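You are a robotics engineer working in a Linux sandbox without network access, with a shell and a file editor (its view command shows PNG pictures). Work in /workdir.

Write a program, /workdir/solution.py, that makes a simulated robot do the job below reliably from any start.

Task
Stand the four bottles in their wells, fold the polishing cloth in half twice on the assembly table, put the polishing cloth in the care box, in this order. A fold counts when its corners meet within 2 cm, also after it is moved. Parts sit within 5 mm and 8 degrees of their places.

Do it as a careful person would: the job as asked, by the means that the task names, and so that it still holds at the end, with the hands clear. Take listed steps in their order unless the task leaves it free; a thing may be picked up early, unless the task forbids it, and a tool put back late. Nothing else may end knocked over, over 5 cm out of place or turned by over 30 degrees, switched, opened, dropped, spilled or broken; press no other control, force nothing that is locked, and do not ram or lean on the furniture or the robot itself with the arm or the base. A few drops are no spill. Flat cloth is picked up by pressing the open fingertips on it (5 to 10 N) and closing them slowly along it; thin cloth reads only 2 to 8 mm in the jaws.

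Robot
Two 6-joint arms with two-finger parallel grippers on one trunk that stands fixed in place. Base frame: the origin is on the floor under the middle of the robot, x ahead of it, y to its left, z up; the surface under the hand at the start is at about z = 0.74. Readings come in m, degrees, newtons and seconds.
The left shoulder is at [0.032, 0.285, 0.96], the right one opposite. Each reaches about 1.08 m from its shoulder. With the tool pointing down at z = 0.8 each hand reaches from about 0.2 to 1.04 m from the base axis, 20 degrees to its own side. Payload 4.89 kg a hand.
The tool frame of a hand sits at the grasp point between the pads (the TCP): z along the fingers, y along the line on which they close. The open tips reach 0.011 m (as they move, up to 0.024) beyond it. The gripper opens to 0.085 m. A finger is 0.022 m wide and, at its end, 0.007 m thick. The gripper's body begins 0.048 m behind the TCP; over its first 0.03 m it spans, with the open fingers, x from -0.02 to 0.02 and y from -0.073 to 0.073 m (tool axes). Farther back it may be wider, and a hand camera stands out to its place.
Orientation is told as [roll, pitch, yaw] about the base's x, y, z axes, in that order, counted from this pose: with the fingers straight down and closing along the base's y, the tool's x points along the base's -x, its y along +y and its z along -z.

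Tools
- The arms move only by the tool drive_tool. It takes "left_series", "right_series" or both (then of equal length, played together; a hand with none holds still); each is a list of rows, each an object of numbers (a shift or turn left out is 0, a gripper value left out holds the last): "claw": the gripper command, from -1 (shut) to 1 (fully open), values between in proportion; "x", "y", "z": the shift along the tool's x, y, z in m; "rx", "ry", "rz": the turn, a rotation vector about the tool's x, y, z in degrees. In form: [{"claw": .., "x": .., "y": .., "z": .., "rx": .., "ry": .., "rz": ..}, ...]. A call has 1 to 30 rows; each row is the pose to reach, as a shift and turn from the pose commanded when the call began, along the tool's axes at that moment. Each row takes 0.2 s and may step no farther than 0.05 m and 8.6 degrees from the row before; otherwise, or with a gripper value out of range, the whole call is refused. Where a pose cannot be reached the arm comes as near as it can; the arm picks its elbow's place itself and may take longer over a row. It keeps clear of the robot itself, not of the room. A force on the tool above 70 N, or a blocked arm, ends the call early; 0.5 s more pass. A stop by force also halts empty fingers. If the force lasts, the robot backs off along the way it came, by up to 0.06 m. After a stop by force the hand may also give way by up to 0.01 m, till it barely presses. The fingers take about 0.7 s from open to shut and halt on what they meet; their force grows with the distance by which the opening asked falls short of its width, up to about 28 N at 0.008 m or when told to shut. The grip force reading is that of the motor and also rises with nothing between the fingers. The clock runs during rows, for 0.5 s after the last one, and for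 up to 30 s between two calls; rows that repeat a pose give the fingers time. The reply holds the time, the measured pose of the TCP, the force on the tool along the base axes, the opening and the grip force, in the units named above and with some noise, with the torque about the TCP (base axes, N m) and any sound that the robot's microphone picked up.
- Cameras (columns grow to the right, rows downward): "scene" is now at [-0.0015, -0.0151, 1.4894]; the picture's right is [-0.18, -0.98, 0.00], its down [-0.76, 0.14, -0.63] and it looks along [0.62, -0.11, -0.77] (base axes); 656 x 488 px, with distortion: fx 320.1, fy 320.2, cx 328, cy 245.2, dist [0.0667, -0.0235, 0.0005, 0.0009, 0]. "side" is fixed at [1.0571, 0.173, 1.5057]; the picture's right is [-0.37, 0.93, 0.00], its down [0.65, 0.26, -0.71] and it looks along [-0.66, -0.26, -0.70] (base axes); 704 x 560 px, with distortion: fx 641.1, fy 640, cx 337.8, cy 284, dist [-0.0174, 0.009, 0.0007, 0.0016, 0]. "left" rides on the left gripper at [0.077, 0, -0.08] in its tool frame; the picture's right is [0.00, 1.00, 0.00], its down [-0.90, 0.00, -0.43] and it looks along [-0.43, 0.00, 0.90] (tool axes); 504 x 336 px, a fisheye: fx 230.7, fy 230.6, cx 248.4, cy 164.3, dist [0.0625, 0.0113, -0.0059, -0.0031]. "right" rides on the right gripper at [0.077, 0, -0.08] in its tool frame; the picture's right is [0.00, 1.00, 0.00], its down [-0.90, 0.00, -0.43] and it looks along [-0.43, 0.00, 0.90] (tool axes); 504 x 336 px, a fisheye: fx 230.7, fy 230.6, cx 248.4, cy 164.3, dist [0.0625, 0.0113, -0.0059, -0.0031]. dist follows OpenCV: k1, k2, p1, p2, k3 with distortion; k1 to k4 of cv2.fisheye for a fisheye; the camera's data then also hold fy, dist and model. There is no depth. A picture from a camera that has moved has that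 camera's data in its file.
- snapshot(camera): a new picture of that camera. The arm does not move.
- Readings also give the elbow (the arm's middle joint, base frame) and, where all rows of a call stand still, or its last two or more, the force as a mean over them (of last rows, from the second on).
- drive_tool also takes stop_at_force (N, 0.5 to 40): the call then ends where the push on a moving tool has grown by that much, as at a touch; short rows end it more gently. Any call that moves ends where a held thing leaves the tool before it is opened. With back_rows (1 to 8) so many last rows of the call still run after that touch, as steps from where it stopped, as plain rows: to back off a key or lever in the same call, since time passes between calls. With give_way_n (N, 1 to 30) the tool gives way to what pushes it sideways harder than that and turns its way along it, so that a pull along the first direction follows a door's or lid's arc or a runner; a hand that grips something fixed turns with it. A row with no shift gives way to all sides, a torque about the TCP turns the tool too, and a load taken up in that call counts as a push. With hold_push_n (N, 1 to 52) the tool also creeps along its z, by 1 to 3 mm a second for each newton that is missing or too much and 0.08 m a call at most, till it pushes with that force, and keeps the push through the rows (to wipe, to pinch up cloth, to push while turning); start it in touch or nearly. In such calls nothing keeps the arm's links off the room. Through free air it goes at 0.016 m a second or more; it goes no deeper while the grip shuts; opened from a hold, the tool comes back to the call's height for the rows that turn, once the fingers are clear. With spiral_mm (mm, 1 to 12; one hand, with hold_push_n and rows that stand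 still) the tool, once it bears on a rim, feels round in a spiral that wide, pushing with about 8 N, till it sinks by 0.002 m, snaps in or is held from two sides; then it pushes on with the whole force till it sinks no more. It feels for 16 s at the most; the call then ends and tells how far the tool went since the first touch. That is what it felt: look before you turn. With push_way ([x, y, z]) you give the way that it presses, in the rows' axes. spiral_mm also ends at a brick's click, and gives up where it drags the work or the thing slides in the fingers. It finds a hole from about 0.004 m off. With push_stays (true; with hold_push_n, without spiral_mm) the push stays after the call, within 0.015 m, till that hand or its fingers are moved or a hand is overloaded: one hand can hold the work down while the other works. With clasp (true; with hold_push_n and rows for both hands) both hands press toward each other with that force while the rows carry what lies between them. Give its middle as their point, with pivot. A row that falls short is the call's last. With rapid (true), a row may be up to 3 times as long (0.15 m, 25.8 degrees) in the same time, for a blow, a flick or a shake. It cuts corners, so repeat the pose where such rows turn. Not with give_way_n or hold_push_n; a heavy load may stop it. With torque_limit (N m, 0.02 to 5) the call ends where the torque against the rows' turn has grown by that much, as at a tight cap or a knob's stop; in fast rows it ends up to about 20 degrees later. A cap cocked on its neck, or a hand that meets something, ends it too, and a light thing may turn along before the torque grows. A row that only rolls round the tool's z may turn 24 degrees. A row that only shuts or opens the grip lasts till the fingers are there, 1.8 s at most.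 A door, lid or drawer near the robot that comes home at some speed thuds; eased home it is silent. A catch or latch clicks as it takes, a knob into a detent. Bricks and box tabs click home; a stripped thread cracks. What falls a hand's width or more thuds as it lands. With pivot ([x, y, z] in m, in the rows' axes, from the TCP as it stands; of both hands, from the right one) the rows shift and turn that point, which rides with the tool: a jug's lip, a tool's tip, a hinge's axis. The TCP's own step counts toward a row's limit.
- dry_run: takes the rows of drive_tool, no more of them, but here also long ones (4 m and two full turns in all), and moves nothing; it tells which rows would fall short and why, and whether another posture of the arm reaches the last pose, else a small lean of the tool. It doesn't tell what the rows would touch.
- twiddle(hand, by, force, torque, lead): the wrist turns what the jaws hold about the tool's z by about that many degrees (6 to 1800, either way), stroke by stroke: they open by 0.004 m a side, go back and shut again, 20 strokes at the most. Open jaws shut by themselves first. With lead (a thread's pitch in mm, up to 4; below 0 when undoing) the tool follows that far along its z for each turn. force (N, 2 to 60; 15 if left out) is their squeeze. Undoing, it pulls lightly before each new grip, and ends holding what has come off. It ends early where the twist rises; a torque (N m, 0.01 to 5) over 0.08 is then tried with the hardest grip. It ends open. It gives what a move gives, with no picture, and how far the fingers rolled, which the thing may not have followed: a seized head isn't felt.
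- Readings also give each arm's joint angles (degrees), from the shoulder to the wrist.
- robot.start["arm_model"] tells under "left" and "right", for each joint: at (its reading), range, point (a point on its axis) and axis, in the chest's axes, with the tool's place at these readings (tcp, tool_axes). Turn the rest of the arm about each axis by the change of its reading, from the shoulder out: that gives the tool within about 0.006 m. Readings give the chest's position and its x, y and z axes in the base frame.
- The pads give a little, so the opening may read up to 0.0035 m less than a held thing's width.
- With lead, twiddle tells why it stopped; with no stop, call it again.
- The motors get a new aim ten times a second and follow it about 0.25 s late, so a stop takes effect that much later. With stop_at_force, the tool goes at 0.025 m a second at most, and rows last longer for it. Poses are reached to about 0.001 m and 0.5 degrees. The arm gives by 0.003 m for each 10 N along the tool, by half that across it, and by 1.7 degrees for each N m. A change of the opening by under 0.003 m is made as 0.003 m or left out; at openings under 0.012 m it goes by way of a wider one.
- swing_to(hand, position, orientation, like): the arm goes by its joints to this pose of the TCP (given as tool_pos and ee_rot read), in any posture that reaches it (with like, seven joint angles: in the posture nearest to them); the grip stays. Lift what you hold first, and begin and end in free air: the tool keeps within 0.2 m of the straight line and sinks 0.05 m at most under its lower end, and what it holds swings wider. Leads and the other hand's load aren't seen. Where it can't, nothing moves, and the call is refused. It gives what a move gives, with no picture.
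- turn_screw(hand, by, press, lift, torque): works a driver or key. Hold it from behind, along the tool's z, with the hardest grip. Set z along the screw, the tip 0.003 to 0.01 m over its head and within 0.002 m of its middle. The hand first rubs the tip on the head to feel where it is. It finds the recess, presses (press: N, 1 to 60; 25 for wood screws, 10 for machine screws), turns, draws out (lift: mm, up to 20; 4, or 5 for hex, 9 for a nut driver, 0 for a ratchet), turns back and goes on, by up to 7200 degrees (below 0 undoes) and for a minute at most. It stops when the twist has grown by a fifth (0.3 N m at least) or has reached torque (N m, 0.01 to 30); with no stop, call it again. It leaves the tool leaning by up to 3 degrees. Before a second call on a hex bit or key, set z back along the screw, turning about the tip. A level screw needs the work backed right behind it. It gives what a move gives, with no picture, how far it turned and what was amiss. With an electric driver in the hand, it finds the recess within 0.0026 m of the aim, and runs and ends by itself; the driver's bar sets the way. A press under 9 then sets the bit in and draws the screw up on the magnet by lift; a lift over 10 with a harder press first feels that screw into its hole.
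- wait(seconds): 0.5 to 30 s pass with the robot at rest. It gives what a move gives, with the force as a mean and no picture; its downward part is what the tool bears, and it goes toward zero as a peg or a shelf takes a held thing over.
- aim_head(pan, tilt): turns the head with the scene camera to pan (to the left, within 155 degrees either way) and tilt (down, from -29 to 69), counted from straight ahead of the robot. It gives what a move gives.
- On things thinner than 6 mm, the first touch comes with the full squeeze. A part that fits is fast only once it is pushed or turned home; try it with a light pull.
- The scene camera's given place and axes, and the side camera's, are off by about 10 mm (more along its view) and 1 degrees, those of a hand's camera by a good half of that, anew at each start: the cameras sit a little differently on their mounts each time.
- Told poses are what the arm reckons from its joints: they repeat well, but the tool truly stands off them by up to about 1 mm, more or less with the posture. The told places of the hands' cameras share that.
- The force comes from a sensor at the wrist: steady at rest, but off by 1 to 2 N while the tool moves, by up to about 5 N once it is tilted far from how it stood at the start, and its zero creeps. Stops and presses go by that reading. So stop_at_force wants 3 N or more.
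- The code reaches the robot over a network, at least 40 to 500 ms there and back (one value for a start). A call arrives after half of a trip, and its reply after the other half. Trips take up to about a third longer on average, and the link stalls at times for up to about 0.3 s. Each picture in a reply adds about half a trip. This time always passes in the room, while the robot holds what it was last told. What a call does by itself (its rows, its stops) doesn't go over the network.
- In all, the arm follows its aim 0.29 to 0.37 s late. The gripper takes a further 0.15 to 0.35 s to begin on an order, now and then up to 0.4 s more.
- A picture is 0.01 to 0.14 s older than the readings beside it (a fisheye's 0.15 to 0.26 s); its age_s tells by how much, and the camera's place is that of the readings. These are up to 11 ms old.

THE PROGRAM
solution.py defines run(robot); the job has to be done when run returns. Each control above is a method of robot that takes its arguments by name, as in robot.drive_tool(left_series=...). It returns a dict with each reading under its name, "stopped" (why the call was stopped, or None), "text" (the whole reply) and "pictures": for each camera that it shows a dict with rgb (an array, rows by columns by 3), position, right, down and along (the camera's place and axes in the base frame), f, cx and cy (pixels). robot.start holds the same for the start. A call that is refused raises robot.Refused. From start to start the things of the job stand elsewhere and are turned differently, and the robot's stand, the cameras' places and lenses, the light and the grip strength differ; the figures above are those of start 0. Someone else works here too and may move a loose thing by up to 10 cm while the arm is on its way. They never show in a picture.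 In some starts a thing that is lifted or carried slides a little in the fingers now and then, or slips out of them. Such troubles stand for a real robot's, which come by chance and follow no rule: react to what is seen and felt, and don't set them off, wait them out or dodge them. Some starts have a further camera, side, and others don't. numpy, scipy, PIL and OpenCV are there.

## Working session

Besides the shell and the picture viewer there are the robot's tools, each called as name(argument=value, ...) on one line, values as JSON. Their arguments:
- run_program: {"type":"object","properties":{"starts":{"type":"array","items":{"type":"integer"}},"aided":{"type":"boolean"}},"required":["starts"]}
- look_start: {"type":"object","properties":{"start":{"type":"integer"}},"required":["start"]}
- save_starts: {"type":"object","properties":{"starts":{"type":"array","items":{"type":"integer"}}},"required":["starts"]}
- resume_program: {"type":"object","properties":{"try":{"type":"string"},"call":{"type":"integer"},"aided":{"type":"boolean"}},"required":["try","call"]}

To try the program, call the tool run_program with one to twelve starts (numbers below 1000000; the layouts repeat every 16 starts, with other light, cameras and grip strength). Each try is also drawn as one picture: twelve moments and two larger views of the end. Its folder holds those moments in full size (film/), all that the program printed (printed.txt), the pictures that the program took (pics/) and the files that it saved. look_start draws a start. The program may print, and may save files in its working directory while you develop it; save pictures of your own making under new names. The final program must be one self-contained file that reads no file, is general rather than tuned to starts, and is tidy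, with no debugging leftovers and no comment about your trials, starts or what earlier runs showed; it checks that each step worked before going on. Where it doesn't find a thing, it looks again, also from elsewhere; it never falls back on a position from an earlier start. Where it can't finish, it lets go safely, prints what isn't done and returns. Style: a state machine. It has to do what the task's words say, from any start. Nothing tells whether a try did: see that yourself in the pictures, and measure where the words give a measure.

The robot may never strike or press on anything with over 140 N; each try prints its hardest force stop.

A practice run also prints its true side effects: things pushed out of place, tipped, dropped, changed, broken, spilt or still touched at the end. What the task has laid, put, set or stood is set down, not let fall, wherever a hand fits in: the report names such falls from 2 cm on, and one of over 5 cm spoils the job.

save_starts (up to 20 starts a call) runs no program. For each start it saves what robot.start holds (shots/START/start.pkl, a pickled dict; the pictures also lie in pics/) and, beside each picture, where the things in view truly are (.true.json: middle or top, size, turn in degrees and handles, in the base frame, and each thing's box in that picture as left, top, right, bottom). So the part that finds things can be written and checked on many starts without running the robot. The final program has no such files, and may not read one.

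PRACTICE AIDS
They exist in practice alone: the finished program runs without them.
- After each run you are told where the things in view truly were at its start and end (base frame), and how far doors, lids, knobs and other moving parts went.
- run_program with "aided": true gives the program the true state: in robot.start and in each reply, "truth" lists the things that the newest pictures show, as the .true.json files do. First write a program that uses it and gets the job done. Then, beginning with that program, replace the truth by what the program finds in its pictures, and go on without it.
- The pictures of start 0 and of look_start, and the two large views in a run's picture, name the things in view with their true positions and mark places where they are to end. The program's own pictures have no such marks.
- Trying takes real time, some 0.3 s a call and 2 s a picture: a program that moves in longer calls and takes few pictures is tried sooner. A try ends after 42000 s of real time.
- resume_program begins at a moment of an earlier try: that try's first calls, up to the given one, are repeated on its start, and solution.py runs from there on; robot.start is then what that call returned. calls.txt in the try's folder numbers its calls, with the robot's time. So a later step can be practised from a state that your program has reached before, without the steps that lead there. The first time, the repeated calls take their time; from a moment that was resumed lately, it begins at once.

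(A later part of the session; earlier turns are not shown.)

```bash
cd /workdir; echo "--- 61"; awk '/inspect_cloth/{f=1} f' runs/072_start61/log.txt | cut -c1-230 | grep -v "free_hands\|put_cloth_down" | head -90
```

```text
--- 61
[  691 real, t 184.1, call 108, pic 33] inspect_cloth 
    seen None area 0.0177 CLOTH (541 23 4) (475 -59 2) (391 60 4) (550 -108 11) open 0.20 top 0.823
[  705 real, t 188.1, call 111, pic 35] spread_cloth 
    pinch call 117 pic 37 l(395 45 24)F(-2.0 1.9 11.9)w3.4 r(536 -95 24)F(-0.3 0.2 5.5)w2.7 CLOTH (541 23 3) (475 -59 2) (391 63 6) (552 -105 11) open 0.19 top 0.820
    carry call 118 pic 37 l(316 76 349)F(0.2 -0.2 -0.8)w3.0 r(316 -116 350)F(0.7 0.2 -0.1)w2.7 CLOTH (294 -159 67) (205 47 96) (315 95 331) (316 -134 337) open 0.16 top 1.108
      play {'stop_at_force': 3} l(315 110 349)F(0.3 -1.6 0.0)w3.0 r(315 -150 350)F(0.5 1.4 -0.4)w2.7 stopped in row 9 (right hand): the force on the tool changed by as muc
    carry call 120 pic 37 l(671 110 33)F(-0.1 -0.9 -0.1)w3.0 r(670 -149 32)F(0.2 0.8 0.3)w2.7 CLOTH (402 -182 3) (399 140 3) (671 128 14) (670 -166 19) open 0.80 top 0.794
    release call 122 pic 37  CLOTH (402 -182 3) (399 140 3) (696 129 3) (710 -170 3) open 0.93 top 0.771
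[  912 real, t 208.5, call 122, pic 37] inspect_cloth 
    seen None area 0.0907 CLOTH (402 -182 3) (399 140 3) (696 129 3) (710 -170 3) open 0.93 top 0.771
[  922 real, t 210.5, call 125, pic 39] spread_cloth 
    pinch call 132 pic 41 l(412 126 26)F(-2.0 -2.9 9.5)w5.7 r(416 -164 26)F(-1.4 4.4 8.8)w5.3 CLOTH (406 -175 23) (400 142 7) (693 126 3) (708 -168 3) open 0.87 top 0.771
    carry call 133 pic 41 l(315 124 350)F(0.2 -0.6 -0.3)w4.9 r(316 -164 350)F(0.8 0.5 -0.7)w4.2 CLOTH (315 -180 347) (312 132 312) (340 139 51) (345 -169 48) open 0.17 top 1.087
      play {'stop_at_force': 3} l(315 129 350)F(-0.1 -0.5 -0.1)w4.6 r(316 -168 350)F(0.7 0.4 -0.3)w4.2 stopped in row 3 (left hand): the force on the tool changed by as much
    carry call 135 pic 41 l(670 130 32)F(-1.5 0.1 1.9)w2.3 r(669 -170 31)F(-0.2 0.3 1.1)w4.6 CLOTH (668 -187 28) (649 112 10) (397 141 5) (404 -181 3) open 0.87 top 0.768
    release call 137 pic 41  CLOTH (723 -162 6) (715 118 3) (397 141 5) (404 -181 3) open 0.96 top 0.771
[ 1095 real, t 231.0, call 137, pic 41] inspect_cloth 
    seen ('(406 -180) (726 -160) (718 119) (397 142)', array([321., 280., 321., 322.])) area 0.0937 CLOTH (723 -162 6) (715 118 3) (397 141 5) (404 -181 3) open 0.96 top 0.771
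[ 1106 real, t 233.7, call 140, pic 43] drag_cloth 
    pinch call 149 pic 44 l(708 -149 27)F(-1.3 -0.9 7.6)w4.6 CLOTH (718 -163 7) (715 120 3) (395 133 5) (425 -188 3) open 0.91 top 0.771
    carry call 150 pic 44 l(720 -224 479)F(3.2 -1.2 -2.3)w4.6 CLOTH (737 -243 477) (778 -230 186) (650 -191 31) (786 -178 187) open 0.14 top 1.217
    carry call 151 pic 44 l(480 192 35)F(0.0 -0.8 0.4)w4.6 CLOTH (495 185 15) (605 1 14) (589 -106 3) (662 37 21) open 0.43 top 0.771
    release call 153 pic 44  CLOTH (452 245 24) (605 1 14) (589 -106 3) (662 36 21) open 0.45 top 0.769
[ 1304 real, t 264.0, call 153, pic 44] inspect_cloth 
    seen None area 0.0421 CLOTH (452 245 24) (605 1 14) (589 -106 3) (662 36 21) open 0.45 top 0.769
[ 1341 real, t 275.3, call 160, pic 48] spread_cloth 
    pinch call 168 pic 50 l(448 222 24)F(-1.5 0.2 8.4)w5.3 r(640 32 30)F(0.0 1.4 10.1)w7.6 CLOTH (456 243 18) (607 9 13) (598 -102 3) (662 39 11) open 0.40 top 0.773
    carry call 169 pic 50 l(315 113 347)F(-0.2 0.0 -0.1)w4.9 r(314 -153 353)F(1.0 0.8 -0.4)w4.6 CLOTH (317 136 341) (287 -134 258) (383 -207 186) (318 -176 336) open 0.19 top 1.093
      play {'stop_at_force': 3} l(315 118 349)F(0.1 -1.3 -0.3)w4.9 r(314 -159 351)F(0.8 2.1 -0.5)w4.6 stopped in row 4 (left hand): the force on the tool changed by as much
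    carry call 171 pic 50 l(668 120 31)F(-0.2 -3.3 -0.2)w4.9 r(670 -159 35)F(-1.4 2.7 5.9)w4.9 CLOTH (670 143 25) (588 -130 26) (525 -243 3) (674 -183 18) open 0.42 top 0.778
    release call 173 pic 50  CLOTH (702 129 20) (580 -128 24) (525 -243 3) (688 -169 16) open 0.45 top 0.774
[ 1624 real, t 301.9, call 173, pic 50] inspect_cloth 
    seen None area 0.0421 CLOTH (702 130 19) (580 -128 24) (525 -243 3) (688 -169 16) open 0.45 top 0.774
[ 1644 real, t 306.3, call 179, pic 54] spread_cloth 
    pinch call 185 pic 56 l(684 116 24)F(0.3 -2.9 9.3)w4.9 r(674 -155 27)F(0.2 1.4 7.9)w7.6 CLOTH (701 129 21) (584 -130 25) (543 -243 3) (690 -169 14) open 0.41 top 0.777
    carry call 186 pic 56 l(315 112 350)F(0.1 0.2 0.2)w4.2 r(315 -152 351)F(1.1 0.5 -0.9)w6.8 CLOTH (316 135 347) (280 -133 240) (385 -180 171) (314 -173 337) open 0.20 top 1.093
      play {'stop_at_force': 3} l(315 121 350)F(0.0 -2.1 -0.4)w4.2 r(315 -161 351)F(0.5 2.2 -0.6)w6.8 stopped in row 4 (left hand): the force on the tool changed by as much
    carry call 188 pic 56 l(670 122 32)F(0.0 -2.5 -0.8)w4.2 r(671 -161 34)F(0.2 2.8 -0.3)w6.8 CLOTH (670 144 29) (572 -139 8) (537 -247 3) (671 -182 20) open 0.41 top 0.781
    release call 190 pic 56  CLOTH (696 133 18) (572 -139 8) (537 -247 3) (715 -176 5) open 0.47 top 0.772
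[ 1849 real, t 327.8, call 190, pic 56] inspect_cloth 
    seen None area 0.0441 CLOTH (696 133 18) (572 -139 8) (537 -247 3) (715 -176 5) open 0.47 top 0.772
[ 1871 real, t 332.6, call 196, pic 60] drag_cloth 
    pinch call 202 pic 61 l(682 116 24)F(-1.6 -0.3 8.2)w4.2 CLOTH (696 135 23) (572 -139 8) (537 -247 3) (718 -173 3) open 0.46 top 0.773
    carry call 203 pic 61 l(720 -224 479)F(3.8 -1.0 -2.3)w4.2 CLOTH (740 -212 482) (702 -301 199) (636 -276 61) (731 -203 212) open 0.14 top 1.222
    carry call 204 pic 61 l(480 194 35)F(0.0 -0.2 0.4)w4.2 CLOTH (494 212 35) (580 -56 15) (600 -183 3) (682 14 3) open 0.50 top 0.779
    release call 206 pic 61  CLOTH (460 220 22) (580 -56 14) (600 -183 3) (682 14 3) open 0.51 top 0.774
[ 2062 real, t 356.6, call 206, pic 61] inspect_cloth 
    seen None area 0.0485 CLOTH (460 220 21) (580 -56 14) (600 -183 3) (682 14 3) open 0.51 top 0.774
[ 2091 real, t 362.4, call 212, pic 65] spread_cloth 
    pinch call 218 pic 67 l(461 197 24)F(-1.1 -0.3 8.6)w4.6 r(667 12 27)F(-3.1 2.5 6.3)w5.7 CLOTH (460 220 22) (585 -50 15) (600 -183 3) (682 14 15) open 0.47 top 0.774
    carry call 219 pic 67 l(316 115 350)F(0.4 -0.5 -0.7)w4.6 r(315 -156 350)F(0.9 1.0 -0.6)w3.4 CLOTH (315 138 348) (367 106 83) (336 -148 44) (315 -171 340) open 0.16 top 1.091
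      play {'stop_at_force': 3} l(314 121 350)F(0.0 -2.0 -0.1)w4.6 r(315 -161 350)F(0.5 1.9 -0.5)w3.4 stopped in row 4 (left hand): the force on the tool changed by as much
    carry call 221 pic 67 l(669 120 31)F(-0.2 -1.6 -0.1)w4.6 r(670 -161 32)F(0.2 1.7 -0.3)w3.4 CLOTH (668 143 29) (470 100 7) (383 -174 3) (671 -176 23) open 0.79 top 0.772
    release call 223 pic 67  CLOTH (699 138 9) (471 100 7) (383 -173 3) (696 -170 6) open 0.84 top 0.767
[ 2281 real, t 384.8, call 223, pic 67] inspect_cloth 
    seen None area 0.0815 CLOTH (699 138 9) (471 100 7) (383 -173 3) (696 -170 6) open 0.84 top 0.767
[ 2291 real, t 386.8, call 226, pic 69] spread_cloth 
    pinch call 233 pic 71 l(687 122 24)F(-1.6 0.7 9.6)w4.6 r(684 -157 26)F(-0.5 -1.5 6.5)w5.3 CLOTH (698 138 12) (469 100 7) (392 -178 3) (694 -165 19) open 0.81 top 0.770
    carry call 234 pic 71 l(315 117 349)F(0.3 0.1 -0.2)w4.2 r(315 -158 350)F(0.3 0.1 -0.2)w4.9 CLOTH (316 137 337) (332 121 83) (271 -155 42) (316 -170 342) open 0.22 top 1.092
      play {'stop_at_force': 3} l(316 130 350)F(-0.4 -1.2 -0.4)w4.2 r(315 -170 351)F(0.8 2.0 -0.3)w4.9 stopped in row 4 (right hand): the force on the tool changed by as muc
    carry call 236 pic 71 l(669 130 31)F(-0.5 -2.3 0.0)w4.2 r(669 -170 31)F(0.0 2.3 0.1)w4.9 CLOTH (669 149 19) (455 105 7) (379 -174 3) (669 -182 23) open 0.81 top 0.776
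    release call 238 pic 71  CLOTH (698 134 11) (456 105 7) (380 -174 3) (691 -178 9) open 0.86 top 0.765
[ 2486 real, t 409.0, call 238, pic 71] inspect_cloth 
    seen None area 0.0840 CLOTH (698 134 11) (456 105 7) (380 -174 3) (691 -178 9) open 0.86 top 0.765
[ 2496 real, t 411.7, call 241, pic 73] drag_cloth 
    pinch call 249 pic 74 l(676 -163 27)F(-2.5 -0.4 8.5)w4.9 CLOTH (698 135 10) (454 105 7) (392 -181 3) (689 -177 17) open 0.83 top 0.765
    carry call 250 pic 74 l(719 -224 479)F(3.7 -0.8 -2.0)w4.2 CLOTH (825 -271 196) (657 -186 38) (840 -278 196) (732 -239 484) open 0.18 top 1.224
    carry call 251 pic 74 l(479 192 36)F(1.1 -1.0 2.4)w4.2 CLOTH (701 69 3) (636 -116 3) (539 -77 26) (495 184 26) open 0.46 top 0.787
    release call 253 pic 74  CLOTH (701 70 3) (636 -116 3) (538 -77 23) (423 203 27) open 0.52 top 0.771
[ 2670 real, t 440.6, call 253, pic 74] inspect_cloth 
    seen None area 0.0494 CLOTH (701 70 3) (636 -116 3) (538 -77 23) (423 203 27) open 0.52 top 0.771
[ 2703 real, t 451.0, call 260, pic 78] spread_cloth 
    pinch call 267 pic 80 l(444 188 27)F(-0.4 0.6 9.0)w8.7 r(683 70 24)F(0.5 4.2 7.2)w4.6 CLOTH (698 72 8) (636 -116 3) (538 -78 23) (419 206 7) open 0.46 top 0.772
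    carry call 268 pic 80 l(315 111 351)F(-0.1 -0.6 -0.8)w2.3 r(315 -152 348)F(0.9 0.6 -1.0)w4.2 CLOTH (314 -167 333) (250 -182 79) (325 110 19) (325 136 338) open 0.14 top 1.087
      play {'stop_at_force': 3} l(315 121 351)F(-0.4 -2.7 0.3)w2.3 r(315 -161 349)F(0.8 3.1 -1.1)w4.2 stopped in row 5 (left hand): the force on the tool changed by as much
    carry call 270 pic 80 l(671 121 33)F(-0.7 -2.8 0.4)w2.3 r(670 -162 32)F(0.5 2.6 -0.5)w4.2 CLOTH (670 -178 16) (397 -190 3) (367 128 6) (677 151 16) open 0.96 top 0.771
    release call 272 pic 80  CLOTH (705 -168 5) (397 -190 3) (367 128 6) (683 144 8) open 1.00 top 0.753
[ 2902 real, t 473.4, call 272, pic 80] inspect_cloth 
    seen ('(400 -189) (708 -167) (684 145) (367 130)', array([309., 312., 317., 320.])) area 0.0972 CLOTH (705 -168 5) (397 -190 3) (367 128 6) (683 144 8) open 1.00 top 0.753
[ 2914 real, t 475.4, call 275, pic 82] first_fold 
    pinch call 281 pic 84 l(663 96 26)F(-2.6 -1.6 10.0)w5.7 r(687 -124 26)F(-0.6 -0.4 10.7)w5.3 CLOTH (705 -155 18) (411 -191 3) (381 126 6) (677 121 19) open 0.95 top 0.762
    carry call 282 pic 84 l(527 94 141)F(1.6 -0.7 0.3)w4.9 r(548 -131 140)F(1.8 1.0 0.6)w4.9 CLOTH (563 -163 140) (411 -191 3) (380 126 6) (541 120 141) open 0.58 top 0.881
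    carry call 285 pic 86 l(410 91 34)F(2.3 -2.7 0.5)w4.9 r(431 -138 33)F(1.8 1.9 2.3)w4.9 CLOTH (441 -169 32) (411 -190 3) (380 126 6) (423 113 42) open 0.53 top 0.782
  == fold1 c3-c2 [7. 5. 9.] c0-c1 [-4. 14.  6.] max 15 CLOTH (407 -177 9) (411 -191 3) (377 126 5) (384 131 14) open 0.53 top 0.761
    lower [array([379., 128.]), array([ 413., -191.])]
[ 3090 real, t 494.6, call 287, pic 86] inspect_cloth 
    seen ('(412 -190) (565 -161) (536 156) (380 129)', array([156., 318., 158., 321.])) area 0.0513 CLOTH (407 -177 9) (411 -191 3) (377 126 5) (384 131 14) open 0.53 top 0.761
[ 3100 real, t 496.8, call 290, pic 88] second_fold 
    pinch call 296 pic 89 l(470 -163 28)F(-0.8 1.9 13.7)w9.1 CLOTH (413 -189 14) (429 -201 3) (379 111 5) (386 116 16) open 0.51 top 0.774
    carry call 297 pic 89 l(457 -32 141)F(1.0 -0.6 -0.9)w6.8 CLOTH (390 -43 128) (420 -80 127) (379 108 5) (386 112 16) open 0.31 top 0.885
```

```bash
cd /workdir; for s in 54 55 76 56; do echo "--- $s"; awk '/first_fold/{f=1} f' runs/072_start$s/log.txt | grep -E "==|seen|play|call .*CLOTH|lower" | cut -c1-230; done; cat dev/t_flap.py
```

```text
--- 54
    pinch call 114 pic 38 l(756 153 26)F(-1.8 0.3 10.3)w5.5 r(761 -74 26)F(-0.8 1.7 7.3)w5.9 CLOTH (476 -135 3) (471 183 3) (766 187 13) (766 -110 9) open 0.94 top 0.764
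    carry call 115 pic 38 l(618 149 140)F(1.0 -1.3 -0.4)w4.7 r(621 -79 141)F(0.0 0.1 0.2)w5.1 CLOTH (476 -136 3) (470 183 3) (626 186 129) (635 -115 125) open 0.54 top 0.881
    carry call 118 pic 40 l(487 145 35)F(2.5 -3.2 4.2)w4.7 r(489 -85 34)F(-0.4 2.7 0.8)w3.9 CLOTH (477 -136 3) (470 183 3) (495 182 24) (510 -121 24) open 0.47 top 0.781
  == fold1 c2-c1 [-12.  -2.   1.] c3-c0 [-5.  8. 14.] max 12 CLOTH (478 -136 3) (470 184 3) (458 182 4) (473 -128 17) open 0.52 top 0.762
    lower [array([470., 185.]), array([ 478., -136.])]
    seen ('(475 -135) (631 -119) (617 198) (456 181)', array([157., 317., 162., 317.])) area 0.0505 CLOTH (478 -136 3) (470 184 3) (458 182 4) (473 -128 17) open 0.52 top 0.762
    pinch call 129 pic 43 l(532 -111 29)F(0.7 -0.1 11.3)w8.2 CLOTH (491 -137 13) (469 166 3) (457 163 4) (478 -122 44) open 0.49 top 0.784
    carry call 130 pic 43 l(525 19 141)F(-0.5 -0.3 -0.3)w6.6 CLOTH (481 -9 134) (469 166 3) (457 163 4) (484 57 142) open 0.32 top 0.890
    carry call 132 pic 44 l(517 133 44)F(0.1 -0.3 1.0)w6.6 CLOTH (475 105 51) (469 166 3) (457 163 4) (461 153 36) open 0.27 top 0.804
  == fold2 c0-c1 [ -8. -19.  28.] c3-c1 [-10. -10.   9.] c2-c1 [-14.  -2.   0.] max 21 CLOTH (461 147 31) (469 166 3) (455 164 3) (459 156 12) open 0.27 top 0.783
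    lower [array([452., 165.])]
    seen ('(454 12) (623 19) (615 178) (456 164)', array([170., 159., 160., 153.])) area 0.0257 CLOTH (461 147 31) (469 166 3) (455 164 3) (459 156 12) open 0.27 top 0.783
    pinch call 145 pic 48 r(550 27 31)F(0.1 -0.4 12.9)w12.5 CLOTH (464 132 32) (471 153 3) (455 150 3) (459 143 12) open 0.25 top 0.785
    carry call 146 pic 48 r(540 -464 83)F(0.2 0.3 -1.1)w11.3 CLOTH (449 -380 40) (467 -362 19) (444 -367 19) (453 -369 28) open 0.21 top 0.832
    carry call 147 pic 48 r(540 -475 65)F(-0.3 0.1 -0.4)w11.3 CLOTH (450 -381 39) (467 -362 19) (444 -367 19) (453 -369 28) open 0.23 top 0.817
  ==  c0-c1 [-20. -22.  19.] c3-c1 [-14.  -6.   9.] c2-c1 [-23.  -5.   0.] max 30 CLOTH (447 -384 38) (467 -362 19) (444 -367 19) (453 -368 28) open 0.28 top 0.796
  == box c0-c1 [-20. -22.  19.] c3-c1 [-14.  -6.   9.] c2-c1 [-23.  -5.   0.] max 30 CLOTH (447 -384 38) (467 -362 19) (444 -367 19) (453 -368 28) open 0.28 top 0.796
  == box c0-c1 [-22. -10.  19.] c3-c1 [-15.   0.  11.] c2-c1 [-24.  -1.   3.] max 24 CLOTH (449 -335 38) (471 -325 19) (447 -326 22) (456 -325 30) open 0.27 top 0.795
--- 55
    pinch call 116 pic 38 l(693 133 27)F(-2.4 -1.2 8.3)w5.1 r(713 -86 26)F(0.1 -0.9 10.5)w5.4 CLOTH (429 -159 3) (418 162 3) (688 165 19) (732 -121 12) open 0.92 top 0.766
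    carry call 117 pic 38 l(554 125 141)F(1.4 0.5 1.4)w4.8 r(573 -99 140)F(0.1 2.4 0.3)w4.4 CLOTH (429 -159 3) (418 162 3) (547 158 127) (593 -136 134) open 0.54 top 0.877
    carry call 120 pic 40 l(461 127 34)F(0.9 -5.5 4.3)w4.8 r(438 -104 34)F(0.8 11.4 0.4)w4.4 CLOTH (429 -159 3) (418 163 3) (460 160 17) (459 -139 36) open 0.50 top 0.776
  == fold1 c2-c1 [16.  2. 18.] c3-c0 [-6. 15.  9.] max 16 CLOTH (427 -159 3) (418 163 3) (434 165 21) (421 -144 12) open 0.52 top 0.769
    lower [array([420., 164.]), array([ 431., -158.])]
    seen ('(430 -155) (582 -136) (582 180) (421 163)', array([153., 316., 161., 318.])) area 0.0503 CLOTH (427 -159 3) (418 163 3) (434 165 21) (421 -144 12) open 0.52 top 0.769
    pinch call 131 pic 43 l(482 -134 27)F(0.4 1.7 11.6)w8.5 CLOTH (444 -158 18) (415 145 3) (428 149 20) (432 -145 37) open 0.49 top 0.777
    carry call 132 pic 43 l(482 -3 141)F(-0.3 -1.4 0.3)w6.8 CLOTH (438 -28 135) (415 144 3) (428 149 19) (431 24 139) open 0.32 top 0.885
    carry call 134 pic 44 l(480 120 45)F(0.2 -2.1 2.5)w6.8 CLOTH (436 94 49) (415 144 3) (427 151 18) (424 135 34) open 0.27 top 0.797
  == fold2 c0-c1 [12. -4. 20.] c3-c1 [ 7. -5. 13.] c2-c1 [10.  7. 10.] max 13 CLOTH (427 140 23) (415 144 3) (425 151 13) (422 139 16) open 0.27 top 0.781
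    lower [array([417., 150.])]
    seen ('(416 -2) (581 2) (578 160) (419 147)', array([165., 158., 159., 149.])) area 0.0253 CLOTH (427 140 23) (415 144 3) (425 151 13) (422 139 16) open 0.27 top 0.781
    pinch call 147 pic 48 r(509 8 31)F(-0.4 2.9 15.7)w14.3 CLOTH (429 126 26) (416 131 3) (426 138 13) (423 126 17) open 0.25 top 0.784
    carry call 148 pic 48 r(489 -463 84)F(-0.5 -0.2 -0.1)w9.9 CLOTH (413 -364 41) (409 -366 19) (421 -353 25) (416 -366 31) open 0.21 top 0.833
    carry call 149 pic 48 r(490 -474 65)F(-0.1 -0.2 0.8)w9.9 CLOTH (414 -365 41) (409 -366 19) (421 -353 25) (417 -367 31) open 0.22 top 0.815
  ==  c0-c1 [ 0. -5. 20.] c3-c1 [ 8. -1. 12.] c2-c1 [12. 13.  6.] max 22 CLOTH (409 -371 39) (409 -366 19) (421 -353 25) (417 -367 31) open 0.28 top 0.794
  == box c0-c1 [ 0. -5. 20.] c3-c1 [ 8. -1. 12.] c2-c1 [12. 13.  6.] max 22 CLOTH (409 -371 39) (409 -366 19) (421 -353 25) (417 -367 31) open 0.28 top 0.794
  == box c0-c1 [-1. -2. 20.] c3-c1 [ 7.  1. 14.] c2-c1 [12.  6.  6.] max 15 CLOTH (409 -333 39) (410 -331 19) (422 -325 25) (417 -330 33) open 0.27 top 0.793
--- 76
    pinch call 157 pic 48 l(692 134 26)F(-1.8 0.8 12.9)w5.7 r(712 -84 26)F(-1.6 -0.7 10.4)w4.6 CLOTH (429 -160 3) (409 160 3) (692 176 27) (730 -119 6) open 0.94 top 0.767
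    carry call 158 pic 48 l(553 128 140)F(1.1 -0.3 -0.2)w4.6 r(568 -96 140)F(-1.5 -0.8 0.6)w4.2 CLOTH (429 -160 3) (409 160 3) (559 169 141) (586 -134 132) open 0.56 top 0.881
    carry call 161 pic 50 l(429 123 32)F(1.7 -4.4 0.6)w4.6 r(436 -107 34)F(-1.1 2.7 2.2)w4.2 CLOTH (429 -160 3) (409 161 3) (429 165 33) (455 -143 35) open 0.49 top 0.775
  == fold1 c2-c1 [-4.  2.  6.] c3-c0 [-8. 11.  9.] max 14 CLOTH (429 -160 3) (407 160 3) (403 162 9) (421 -149 12) open 0.52 top 0.762
    lower [array([408., 161.]), array([ 430., -160.])]
    seen ('(427 -157) (580 -134) (564 179) (404 165)', array([155., 314., 160., 323.])) area 0.0511 CLOTH (429 -160 3) (407 160 3) (403 162 9) (421 -149 12) open 0.52 top 0.762
    pinch call 172 pic 53 l(479 -135 28)F(-0.5 0.9 13.3)w7.2 CLOTH (440 -158 10) (405 141 3) (401 143 8) (430 -148 38) open 0.49 top 0.778
    carry call 173 pic 53 l(473 -0 141)F(0.4 -0.3 -1.1)w6.5 CLOTH (432 -27 133) (405 141 3) (401 143 8) (425 27 140) open 0.32 top 0.888
    carry call 175 pic 54 l(464 119 44)F(0.8 -0.3 -0.8)w6.5 CLOTH (423 92 48) (405 141 3) (401 144 8) (411 134 30) open 0.27 top 0.797
  == fold2 c0-c1 [ 9. -9. 21.] c3-c1 [ 5. -4. 12.] c2-c1 [-4.  3.  6.] max 18 CLOTH (414 132 24) (405 141 3) (401 144 9) (410 137 15) open 0.28 top 0.792
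    lower [array([400., 145.])]
    seen ('(405 -5) (568 0) (559 163) (401 145)', array([163., 163., 160., 150.])) area 0.0256 CLOTH (414 132 24) (405 141 3) (401 144 9) (410 137 15) open 0.28 top 0.792
    pinch call 188 pic 58 r(498 8 32)F(-2.0 4.6 15.1)w14.4 CLOTH (419 120 27) (407 133 3) (404 136 9) (414 129 15) open 0.25 top 0.787
    carry call 189 pic 58 r(489 -462 83)F(-0.5 -1.1 0.4)w9.9 CLOTH (402 -375 39) (397 -375 19) (396 -362 24) (407 -362 31) open 0.21 top 0.838
    carry call 190 pic 58 r(489 -473 65)F(-1.7 -1.2 1.2)w9.9 CLOTH (403 -376 39) (397 -375 19) (396 -362 24) (407 -362 31) open 0.23 top 0.819
  ==  c0-c1 [ 5. -1. 20.] c3-c1 [10. 13. 12.] c2-c1 [-1. 13.  5.] max 16 CLOTH (402 -376 39) (397 -375 19) (396 -362 24) (407 -362 31) open 0.27 top 0.797
  == box c0-c1 [ 5. -1. 20.] c3-c1 [10. 13. 12.] c2-c1 [-1. 13.  5.] max 16 CLOTH (402 -376 39) (397 -375 19) (396 -362 24) (407 -362 31) open 0.27 top 0.797
  == box c0-c1 [ 3.  4. 19.] c3-c1 [10.  8. 13.] c2-c1 [0. 7. 6.] max 13 CLOTH (402 -329 38) (399 -333 19) (399 -326 25) (409 -325 32) open 0.26 top 0.796
--- 56
    pinch call 104 pic 35 l(758 153 26)F(-2.1 0.1 12.0)w7.6 r(762 -73 26)F(0.2 0.1 8.8)w4.8 CLOTH (476 -136 3) (471 183 3) (765 190 24) (768 -109 11) open 0.94 top 0.766
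    carry call 105 pic 35 l(620 149 141)F(0.8 -0.2 0.2)w5.7 r(618 -78 141)F(-0.1 0.2 -0.7)w4.4 CLOTH (476 -136 3) (471 183 3) (629 186 140) (633 -114 127) open 0.55 top 0.880
    carry call 108 pic 37 l(489 143 34)F(1.4 -0.4 0.6)w5.7 r(486 -84 34)F(-0.5 1.6 -1.4)w4.0 CLOTH (475 -136 3) (471 183 3) (498 182 35) (507 -118 28) open 0.50 top 0.778
  == fold1 c2-c1 [0. 0. 6.] c3-c0 [ 0. 12. 15.] max 12 CLOTH (473 -136 3) (470 183 3) (470 183 9) (473 -124 18) open 0.51 top 0.760
    lower [array([472., 183.]), array([ 476., -135.])]
    seen ('(472 -132) (630 -118) (631 196) (471 183)', array([158., 315., 161., 316.])) area 0.0501 CLOTH (473 -136 3) (470 183 3) (470 183 9) (473 -124 18) open 0.51 top 0.760
    pinch call 119 pic 40 l(535 -113 28)F(0.6 2.6 9.9)w6.7 CLOTH (493 -147 14) (469 166 3) (468 165 9) (478 -129 37) open 0.49 top 0.778
    carry call 120 pic 40 l(533 19 142)F(0.3 -0.6 0.4)w6.3 CLOTH (487 -18 140) (469 166 3) (468 165 9) (474 41 146) open 0.32 top 0.889
    carry call 122 pic 41 l(532 140 44)F(0.3 -0.6 1.8)w6.3 CLOTH (489 108 60) (469 166 3) (469 165 9) (474 163 30) open 0.27 top 0.800
  == fold2 c0-c1 [ 2. -7. 20.] c3-c1 [ 1.  0. 12.] c2-c1 [-1. -1.  6.] max 7 CLOTH (471 159 23) (469 166 3) (468 165 9) (470 166 15) open 0.27 top 0.779
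    lower [array([471., 171.])]
    seen ('(465 12) (628 26) (627 179) (467 166)', array([163., 154., 161., 154.])) area 0.0249 CLOTH (471 159 23) (469 166 3) (468 165 9) (470 166 15) open 0.27 top 0.779
    pinch call 135 pic 45 r(557 32 30)F(-1.1 2.3 12.1)w20.4 CLOTH (471 144 25) (470 152 3) (469 151 9) (471 151 15) open 0.24 top 0.781
    carry call 136 pic 45 r(538 -466 85)F(-0.3 -0.1 0.0)w11.5 CLOTH (462 -367 39) (474 -361 19) (476 -363 25) (477 -361 31) open 0.20 top 0.835
    carry call 137 pic 45 r(538 -476 66)F(-0.6 -0.7 0.5)w11.5 CLOTH (463 -368 39) (474 -360 19) (476 -363 25) (477 -362 31) open 0.22 top 0.815
  ==  c0-c1 [-16. -14.  18.] c3-c1 [ 3. -1. 12.] c2-c1 [ 2. -3.  6.] max 23 CLOTH (458 -374 37) (474 -360 19) (476 -363 25) (477 -361 31) open 0.27 top 0.792
  == box c0-c1 [-16. -14.  18.] c3-c1 [ 3. -1. 12.] c2-c1 [ 2. -3.  6.] max 23 CLOTH (458 -374 37) (474 -360 19) (476 -363 25) (477 -361 31) open 0.27 top 0.792
  == box c0-c1 [-17.  -2.  18.] c3-c1 [ 3.  0. 12.] c2-c1 [1. 0. 6.] max 20 CLOTH (459 -327 37) (476 -325 19) (477 -325 25) (479 -325 31) open 0.27 top 0.791
import re,glob,numpy as np
def hands(l): return {m[0]:(np.array([float(m[1]),float(m[2]),float(m[3])]),float(m[4])) for m in re.findall(r'([lr])\((-?\d+) (-?\d+) (-?\d+)\)F\([^)]*\)w([\d.]+)',l)}
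def cloth(l):
    m=re.search(r'CLOTH (.*?) open',l)
    return None if not m else np.array([[float(v) for v in c.split()] for c in re.findall(r'\(([^)]*)\)',m.group(1))])
for fold in(1,2):
  print('fold',fold)
  for f in sorted(glob.glob('runs/0[5-9]*/printed.txt')+glob.glob('runs/1*/printed.txt')):
    L=open(f).read().split('\n'); pin=car=None
    for i,l in enumerate(L):
        if l.startswith('    pinch call'): pin=l
        if l.startswith('    carry call'): car=l
        if l.startswith('  == fold%d'%fold) and pin and car and cloth(pin) is not None:
            cp,ce=cloth(pin),cloth(l); hp,hc=hands(pin),hands(car)
            seen=[np.array([float(v) for v in s.split(',')]) for s in re.findall(r'array\(\[([^\]]*)\]',L[i+1])] if 'lower' in L[i+1] else []
            for k,h in enumerate(hp):
                if h not in hc: continue
                if fold==1:
                    up=np.argmin(np.linalg.norm(cp[:,:2]-hp[h][0][:2],axis=1)); lo=np.argmin(np.linalg.norm(cp[:,:2]-hc[h][0][:2],axis=1))
                    t=cp[up]-cp[lo]; t[2]=0; t/=np.linalg.norm(t); s=np.array([-t[1],t[0],0])*(1 if h=='l' else -1)
                    L1=(hp[h][0]-cp[lo])@t; Ls=(hp[h][0][:2]-seen[k])@t[:2] if seen else 0
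                    print(f[5:16],h,'w %.1f L1 %.0f seen %.0f flap %.0f sum %.0f sumseen %.0f| z %.0f side(pinch) %.0f side(end) %.0f'%(hp[h][1],L1,Ls,(hc[h][0]-ce[up])@t,L1+(hc[h][0]-ce[up])@t,Ls+(hc[h][0]-ce[up])@t,cp[up,2],(cp[up]-hp[h][0])@s,(ce[up]-hc[h][0])@s))
                else:
                    o=np.argsort(ce[:,2]); lo=o[0]; t=np.array([0,-1,0.]); L1=(hp[h][0]-cp[lo])@t; Ls=(hp[h][0][:2]-seen[k])@t[:2] if seen else 0
                    fl=[(hc[h][0]-ce[u])@t for u in o[2:]]
                    print(f[5:16],h,'w %.1f L1 %.0f seen %.0f flap %.0f %.0f sum %.0f %.0f sumseen %.0f %.0f| side(end) %.0f %.0f'%(hp[h][1],L1,Ls,*fl,L1+fl[0],L1+fl[1],Ls+fl[0],Ls+fl[1],*[hc[h][0][0]-ce[u][0] for u in o[2:]]))
```

```bash
cd /workdir; awk '/find_cloth/{exit} {print}' runs/072_start63/log.txt | cut -c1-300; grep -n "def find_held" -A45 src/40_bottles.py
```

```text
[    0 real, t   0.0, call 0, pic 0] calibrate 
[   30 real, t   6.8, call 4, pic 2] survey 
   box [ 0.6839 -0.3855  0.    ] -0.2 | cleaner [ 0.7003 -0.1967  0.8139] t0 m0.90 | sealer [ 0.5917 -0.0688  0.7598] t90 m0.85 | polish [ 0.5171 -0.0847  0.756 ] t90 m0.86 | filler [ 0.4628 -0.1772  0.7924] t0 m0.78
[   60 real, t  12.4, call 10, pic 5] choose_bottle 
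    cleaner slant 0 merit 0.041 w 0.072 [ 0.7003 -0.1967  0.8379] [ 0.  0. 75.]
[   66 real, t  12.4, call 10, pic 5] take_bottle cleaner
      play {'stop_at_force': 5} r(701 -197 98)F(0.2 0.1 0.1)w72.3 
    hold pic 7 found-planned [-1.   0.   2.4] 0.0 deg m0.71  w 0.0488 ('err', array([-0.8, -1.5,  0. ]), 0, 0.2)
[  124 real, t  31.6, call 17, pic 7] insert_bottle cleaner
    hold pic 8 found-planned [-1.1  0.   2.5] 0.0 deg m0.71  w 0.0488 ('err', array([ 0.2, -1. ,  0.5]), 0, 0.1)
      play {'stop_at_force': 5} r(686 -364 106)F(0.1 -0.2 -1.9)w48.3 stopped in row 9 (right hand): the force on the tool changed by as muc
[  164 real, t  42.0, call 25, pic 9] check_well 
     m0.95
[  166 real, t  42.0, call 26, pic 10] choose_bottle cleaner
    filler slant 0 merit 0.041 w 0.050 [ 0.4628 -0.1772  0.8094] [ 0.  0. 75.]
[  169 real, t  42.0, call 26, pic 10] take_bottle filler
      play {'stop_at_force': 5} r(463 -179 70)F(0.3 -0.1 0.2)w49.9 
    hold pic 12 found-planned [-0.2  0.  -2.4] 2.3 deg m0.98  w 0.0288 ('err', array([-0.1, -1.8, -0.3]), 0, 0.4)
[  210 real, t  55.9, call 33, pic 12] insert_bottle filler
      play {} r(527 -254 206)F(-0.2 0.1 0.1)w0.0 stopped in row 6 (right hand): the held thing left the tool; the comma
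insert_bottle: stopped in row 6 (right hand): the held thing left the tool; the commanded pose is now the measured one
[  218 real, t  57.9, call 34, pic 12] recover 
[  218 real, t  57.9, call 34, pic 12] free_hands 
[  221 real, t  59.0, call 35, pic 12] survey 
   box [ 0.6843 -0.3861  0.    ] -0.1 | cleaner [ 0.6843 -0.3626  0.8194] t0 m0.91 | sealer [ 0.5916 -0.0691  0.7597] t90 m0.86 | polish [ 0.5167 -0.0844  0.7552] t90 m0.87 | filler [ 0.4666 -0.1784  0.7921] t0 m0.86
[  247 real, t  65.8, call 41, pic 15] choose_bottle filler
    filler slant 0 merit 0.041 w 0.050 [ 0.4666 -0.1784  0.8091] [ 0.  0. 75.]
[  249 real, t  65.8, call 41, pic 15] take_bottle filler
      play {'stop_at_force': 5} r(468 -180 69)F(0.2 -0.1 0.2)w50.4 
    hold pic 17 found-planned [ 0.1  0.  -3.7] 2.6 deg m0.99  w 0.0285 ('err', array([-0.4, -1.8, -1. ]), 0, 0.2)
[  299 real, t  84.5, call 48, pic 17] insert_bottle filler
      play {} r(687 -443 183)F(0.5 -0.3 0.1)w0.0 stopped in row 12 (right hand): the held thing left the tool; the comm
insert_bottle: stopped in row 12 (right hand): the held thing left the tool; the commanded pose is now the measured one
[  314 real, t  88.9, call 49, pic 17] recover 
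[  314 real, t  88.9, call 49, pic 17] free_hands 
[  320 real, t  91.3, call 51, pic 17] survey 
   box [ 0.6845 -0.3863  0.    ] -0.1 | cleaner [ 0.6844 -0.3629  0.8187] t0 m0.91 | sealer [ 0.5916 -0.0688  0.7592] t90 m0.86 | polish [ 0.5168 -0.0841  0.7553] t90 m0.86 | filler [ 0.5954 -0.3932  0.7703] t90 m0.89
[  345 real, t  98.3, call 57, pic 20] choose_bottle filler
    sealer slant 57 merit 0.039 w 0.063 [ 0.5915 -0.063   0.768 ] [-0. 33. 91.]
[  347 real, t  98.3, call 57, pic 20] take_bottle sealer
      play {'stop_at_force': 5} r(593 -63 28)F(0.6 0.4 1.2)w63.2 
    hold pic 22 found-planned [0.4 0.  2.3] 0.0 deg m0.73  w 0.0400 ('err', array([-0.1,  0.2, -0.6]), 90, 90.1)
[  421 real, t 117.1, call 64, pic 22] set_bottle_down sealer
    hold pic 23 found-planned [0.3 0.  1.9] 0.0 deg m1.00  w 0.0400 ('err', array([0.9, 1.4, 0.3]), 1, 0.3)
      play {'stop_at_force': 3} r(623 -208 73)F(-1.2 0.3 -1.3)w40.0 stopped in row 5 (right hand): the force on the tool changed by as muc
[  463 real, t 127.6, call 70, pic 23] choose_bottle sealer
    sealer slant 0 merit 0.041 w 0.063 [ 0.625 -0.2    0.823] [-0.  0. 75.]
[  464 real, t 127.6, call 70, pic 23] take_bottle sealer
      play {'stop_at_force': 5} r(624 -203 83)F(0.3 -0.4 0.2)w63.2 
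    hold pic 25 found-planned [-2.6  0.   2.8] 0.0 deg m0.69  w 0.0403 ('err', array([-0.9, -2.6, -0.5]), 0, 0.5)
[  505 real, t 140.2, call 77, pic 25] insert_bottle sealer
    hold pic 26 found-planned [-2.7  0.   2.8] 0.0 deg m0.71  w 0.0403 ('err', array([-0.4, -2.5,  0.2]), 0, 0.5)
      play {'stop_at_force': 5} r(686 -304 87)F(0.1 -0.1 0.5)w40.3 stopped in row 9 (right hand): the force on the tool changed by as muc
[  551 real, t 151.6, call 85, pic 27] check_well 
     m0.91
[  552 real, t 151.6, call 86, pic 28] choose_bottle sealer
    polish slant 50 merit 0.041 w 0.056 [ 0.5168 -0.0733  0.7681] [ 0. 40. 90.]
[  554 real, t 151.6, call 86, pic 28] take_bottle polish
      play {'stop_at_force': 5} r(519 -74 29)F(0.9 0.4 1.5)w56.3 
    hold pic 30 found-planned [ 0.7 -0.  -0.5] 0.0 deg m0.93  w 0.0333 ('err', array([-0.3,  0.3, -1.5]), 90, 89.8)
[  589 real, t 163.1, call 93, pic 30] set_bottle_down polish
    hold pic 31 found-planned [ 0.9 -0.  -0.6] 0.0 deg m0.87  w 0.0333 ('err', array([1.6, 0.2, 0.3]), 1, 0.2)
      play {'stop_at_force': 3} r(514 -56 58)F(-1.1 1.4 -0.3)w33.3 stopped in row 5 (right hand): the force on the tool changed by as muc
[  629 real, t 174.0, call 99, pic 31] choose_bottle polish
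    polish slant 0 merit 0.041 w 0.056 [ 0.525 -0.05   0.798] [-0.  0. 90.]
[  630 real, t 174.0, call 99, pic 31] take_bottle polish
      play {'stop_at_force': 5} r(525 -52 58)F(0.0 0.0 0.3)w56.3 
    hold pic 33 found-planned [-2.3  0.   3.1] 0.0 deg m0.73  w 0.0336 ('err', array([ 0.1, -1.9,  0.5]), 0, 0.3)
[  667 real, t 186.7, call 106, pic 33] insert_bottle polish
    hold pic 34 found-planned [-1.2  0.   0.3] 1.4 deg m1.00  w 0.0336 ('err', array([-1.5, -1.8,  0.7]), 0, 0.2)
      play {'stop_at_force': 5} r(686 -422 74)F(0.0 0.1 0.0)w33.6 stopped in row 9 (right hand): the force on the tool changed by as muc
[  724 real, t 199.4, call 114, pic 35] check_well 
     m0.78
[  726 real, t 199.4, call 115, pic 36] choose_bottle polish
    filler slant 50 merit 0.033 w 0.040 [ 0.5915 -0.3931  0.7848] [  0. -40.  -1.]
[  726 real, t 199.4, call 115, pic 36] take_bottle filler
      play {'stop_at_force': 5} r(592 -392 46)F(-0.7 2.0 0.2)w40.3 
    hold pic 38 found-planned [ 0.6 -0.  -0.4] 0.6 deg m0.85  w 0.0288 ('err', array([-2.5,  0.2,  1.1]), 90, 89.5)
[  767 real, t 209.9, call 122, pic 38] set_bottle_down filler
    hold pic 39 found-planned [ 0.7 -0.  -0.3] 0.6 deg m0.92  w 0.0288 ('err', array([-0.3,  1.2,  2.1]), 1, 0.4)
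      play {'stop_at_force': 3} r(579 -210 60)F(1.2 0.7 2.0)w28.8 stopped in row 5 (right hand): the force on the tool changed by as muc
[  818 real, t 222.5, call 129, pic 39] choose_bottle filler
    filler slant 0 merit 0.041 w 0.050 [ 0.575 -0.225  0.81 ] [ 0.  0. 75.]
[  819 real, t 222.5, call 129, pic 39] take_bottle filler
      play {'stop_at_force': 5} r(574 -227 70)F(0.3 0.1 -0.3)w50.4 
    hold pic 41 found-planned [-0.6  0.  -2.5] 2.6 deg m0.86  w 0.0285 ('err', array([-0.4, -2.2, -0.5]), 0, 0.2)
[  855 real, t 233.7, call 136, pic 41] insert_bottle filler
    hold pic 42 found-planned [-0.4  0.  -2.4] 2.4 deg m0.96  w 0.0285 ('err', array([-0.1, -1.9,  0.3]), 0, 0.1)
      play {'stop_at_force': 5} r(686 -472 74)F(0.5 0.1 0.4)w28.5 stopped in row 9 (right hand): the force on the tool changed by as muc
[  897 real, t 245.4, call 144, pic 43] check_well 
     m0.68
[  899 real, t 245.4, call 145, pic 44] choose_bottle filler
275:def find_held(view, guess):
276-    """A held bottle's pose in the tool frame: near the guess or, if it has slid, wherever its rims show."""
277-    shifts, turns = np.eye(3)[[0, 2]], np.eye(3)[[1]]
278-    held = sharpen_bottle([view], guess, shifts, turns, (0.0003, 0.003))
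279-    held.match = rim_support(view, held)
280-    if held.match > 0.7:
281-        return held
282-    points, normals = contour(guess, view.lens.place)
283-    rim = np.abs(normals @ guess.axis) > 0.3
284-    weight = np.where(rim, 1.0, 0.4)
285-    soft = cv2.GaussianBlur(view.rgb, (0, 0), 1.0)
286-    tries = []
287-    for degrees in range(-40, 41, 2):
288-        swing = turn(turns[0], degrees)
289-        slides = np.array([swing @ (a * guess.axis + b * np.cross(turns[0], guess.axis))
290-                           for a in np.arange(-0.035, 0.0151, 0.001) for b in np.arange(-0.01, 0.0101, 0.002)])
291-        moved = (guess.foot + points) @ swing.T + slides[:, None]
292-        inner, outer = (view.lens.project(moved + side * normals @ swing.T) for side in (-0.0008, 0.0008))
293-        step = np.linalg.norm(sample(soft, outer) - sample(soft, inner), axis=2)
294-        seen = np.minimum(sample(view.known, outer), sample(view.known, inner))
295-        value = (seen * ramp(step, 4, 20) + 0.3 * (1 - seen)) @ weight / weight.sum()
296-        value -= 0.002 * abs(degrees) + 2 * np.linalg.norm(slides, axis=1)
297-        tries.append((value.max(), guess.moved(swing, slides[value.argmax()])))
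298-    for _, bottle in sorted(tries, key=lambda t: -t[0])[:3]:
299-        bottle = sharpen_bottle([view], bottle, shifts, turns, (0.001, 0.01))
300-        bottle.match = rim_support(view, bottle)
301-        if bottle.match > max(0.6, held.match + 0.15):
302-            held = bottle
303-    return held
304-
305-
306-def settle_bottle(evidence, guess):
307-    """Refine a resting bottle: upright, level or, where that fits clearly better, at a slant."""
308-    shifts = np.eye(3)[:2] if len(evidence) < 2 else np.eye(3)
309-    axis, turns = (UP, []) if guess.tilt < 45 else (unit(guess.axis * [1, 1, 0]), [UP])
310-    plain = Bottle(guess.kind, guess.middle - axis * guess.kind.height / 2, axis)
311-    plain = rate_bottle(evidence, sharpen_bottle(evidence, fit_bottle(evidence, plain, shifts, turns), shifts, turns))
312-    if len(evidence) < 2:
313-        return plain
314-    turns = frame_about(plain.axis).T[:2]
315-    start = plain if plain.match > 0.7 else fit_bottle(evidence, guess, shifts, turns)
316-    slanted = rate_bottle(evidence, sharpen_bottle(evidence, start, shifts, turns))
317-    return slanted if slanted.match > plain.match + 0.03 and angle(slanted.axis, plain.axis) > 4 else plain
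318-
319-
320-def find_bottle(shots, kind, room):
```

```bash
cd /workdir; ls -la dev/queue | tail -20; cat dev/h2.py; for f in $(ls -t dev/queue/* | head -3); do echo "## $f"; cat $f; done
```

```text
-rw-r--r-- 1 agent agent  125 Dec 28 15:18 g2b.q.done
-rw-r--r-- 1 agent agent  296 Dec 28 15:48 h1a.q.done
-rw-r--r-- 1 agent agent  296 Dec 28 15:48 h1b.q.done
-rw-r--r-- 1 agent agent  320 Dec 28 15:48 h1c.q.done
-rw-r--r-- 1 agent agent  320 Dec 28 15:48 h1d.q.done
-rw-r--r-- 1 agent agent  272 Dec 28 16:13 h2a.q.done
-rw-r--r-- 1 agent agent  272 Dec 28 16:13 h2b.q.done
-rw-r--r-- 1 agent agent  264 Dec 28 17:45 i1.q.done
-rw-r--r-- 1 agent agent  711 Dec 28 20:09 j1.q.done
-rw-r--r-- 1 agent agent  115 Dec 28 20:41 j2a.q.done
-rw-r--r-- 1 agent agent  114 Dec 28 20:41 j2b.q.done
-rw-r--r-- 1 agent agent   60 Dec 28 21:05 k1.q.done
-rw-r--r-- 1 agent agent  169 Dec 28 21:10 k2a.q.done
-rw-r--r-- 1 agent agent  182 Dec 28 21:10 k2b.q.done
-rw-r--r-- 1 agent agent  168 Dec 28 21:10 k2c.q.done
-rw-r--r-- 1 agent agent   61 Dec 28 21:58 l1.q.done
-rw-r--r-- 1 agent agent  648 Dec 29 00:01 m1.q.done
-rw-r--r-- 1 agent agent   95 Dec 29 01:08 n1.q.done
-rw-r--r-- 1 agent agent  993 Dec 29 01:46 n2.q.done
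-rw-r--r-- 1 agent agent  197 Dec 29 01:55 n3.q.done


# ======== harness: resume from any run
import glob
def setup(robot, run, table, folds=0):
    job = Job(robot); rig, room = job.rig, job.room
    F, T = pickle.load(open(sorted(glob.glob('/workdir/runs/%s/p0*.pkl' % run))[5], 'rb'))[3:]
    for arm in SIDES: rig.fix[arm], rig.tint[arm] = F[arm.name], T[arm.name]
    rig.rest(); rig.told = {arm: rig.pose(arm) for arm in (LEFT, RIGHT)}
    if _truth(rig, 'polishing cloth') is None: rig.picture(LEFT)
    job.cloth_at = at(_truth(rig, 'polishing cloth')['centre'], 0)
    room.box = room.board = Box((table[0] - 0.074, table[1] - 0.195), 0.0); job.folds = folds
    P = room.grid.points(TABLE); room.table = (abs(P[..., 0] - table[0]) < 0.39) & (abs(P[..., 1] - table[1]) < 0.75)
    room.bottles = {k.name: Bottle(k, room.box.well(k), UP) for k in KINDS}
    return job
def cl(job, tag, arms=None): print('  %-6s' % tag, 'pic %d' % _N[0], _hands(job.rig, arms or job.pinching), _cloth(job.rig)[6:-20])
def pics(job, tag, arms):
    for arm in arms: job.rig.picture(arm)
    cl(job, tag, arms)
def true_corners(job):
    C = np.array(_truth(job.rig, 'polishing cloth')['own_corners']) * [1, 1, 0]; m = C.mean(0)
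    return np.array([C[np.argmax((C - m) @ d)] for d in ([-1, -1, 0], [1, -1, 0], [1, 1, 0], [-1, 1, 0])])
def _claim():
    import os
    for f in sorted(glob.glob('/workdir/dev/queue/*.q')):
        try: os.rename(f, f + '.done')
        except OSError: continue
        s = open(f + '.done').read(); print('QUEUE', os.path.basename(f), time.strftime('%H:%M:%S')); exec(s, globals()); return
    raise SystemExit('no queue')
def run(robot):
    _claim(); PROG(robot); print('END', time.strftime('%H:%M:%S'))
def fold1(robot, run, table, shift=0.0):
    job = setup(robot, run, table); job.corners = true_corners(job); PINCHES[0].inset += shift; job.first_fold(); return job
def steps(job, state, n):
    for _ in range(n): state = state()
    return state
def fold12(robot, run, table, shift=0.0):
    job = fold1(robot, run, table, shift); steps(job, job.inspect_cloth, 2); return job
def stow(robot, run, table, corners, split=True, square=True):
    job = setup(robot, run, table, 2); job.corners = np.array([at(c, 0) for c in corners]) / 1000
    carry = job.carry
    def c2(ways, **o):
        _rel(job, 'before')
        for w in ways[RIGHT]:
            carry({RIGHT: [w]}, **o)
            if _truth(job.rig, 'polishing cloth') is None: job.rig.picture(RIGHT)
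            _rel(job, 'leg')
    if split: job.carry = c2
    s = job.stow_cloth()
    if square: s(); job.look_into_box(); _rel(job, 'END')
    return job
C58 = [(465, -21), (629, -8), (632, 145), (472, 138)]
## dev/queue/n3.q.done
def PROG(robot):
    STOWING[:] = [(0.16, 0.11, 30), (0.10, 0.14, 30), (0.05, 0.14, 30), (0.035, 0.11, 30), (0.0, 0.075, 30), (-0.03, 0.042, 20)]
    stow(robot, '067_start58', (0.76, -0.24), C58)
## dev/queue/n2.q.done
def PROG(robot):
    job = stow(robot, '067_start58', (0.76, -0.24), C58, split=False, square=False)
    rig, box = job.rig, job.room.box
    job.lies_in_box(job.look_into_box())
    ring = box.local(job.outline.ring)
    left = ring[ring[:, 0] < ring[:, 0].min() + 0.05, 1].max()
    near = ring[ring[:, 1] > left - 0.05, 0].min()
    frame = down_frame(-box.axes[:, 0])
    def pose(x, y, z): return box.point(x, y, BOX_FLOOR + z) - tip_reach(0.0) * frame[:, 2], frame
    start, end = (near + 0.025, left - 0.035), (near + 0.025, BOX_HALF_WIDTH - 0.026)
    job.glide({RIGHT: pose(*start, 0.05)}, 0.0)
    rig.go({RIGHT: [pose(*start, 0.015), pose(*end, 0.015)]}, step=0.008, pause=1); _rel(job, 'wall')
    for dx in (0.01, 0.02, 0.03, 0.04, 0.05):
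        rig.go({RIGHT: [pose(end[0] + dx, end[1], 0.015)]}, step=0.008); _rel(job, 'dx %.2f %s' % (dx, _hands(rig, [RIGHT])))
    rig.go({RIGHT: [pose(end[0] + dx, end[1], 0.05)]}); _rel(job, 'up')
    job.look_into_box(); _rel(job, 'END')
## dev/queue/n1.q.done
def PROG(robot):
    PINCHES[2].inset = 0.1
    stow(robot, '067_start58', (0.76, -0.24), C58)
```

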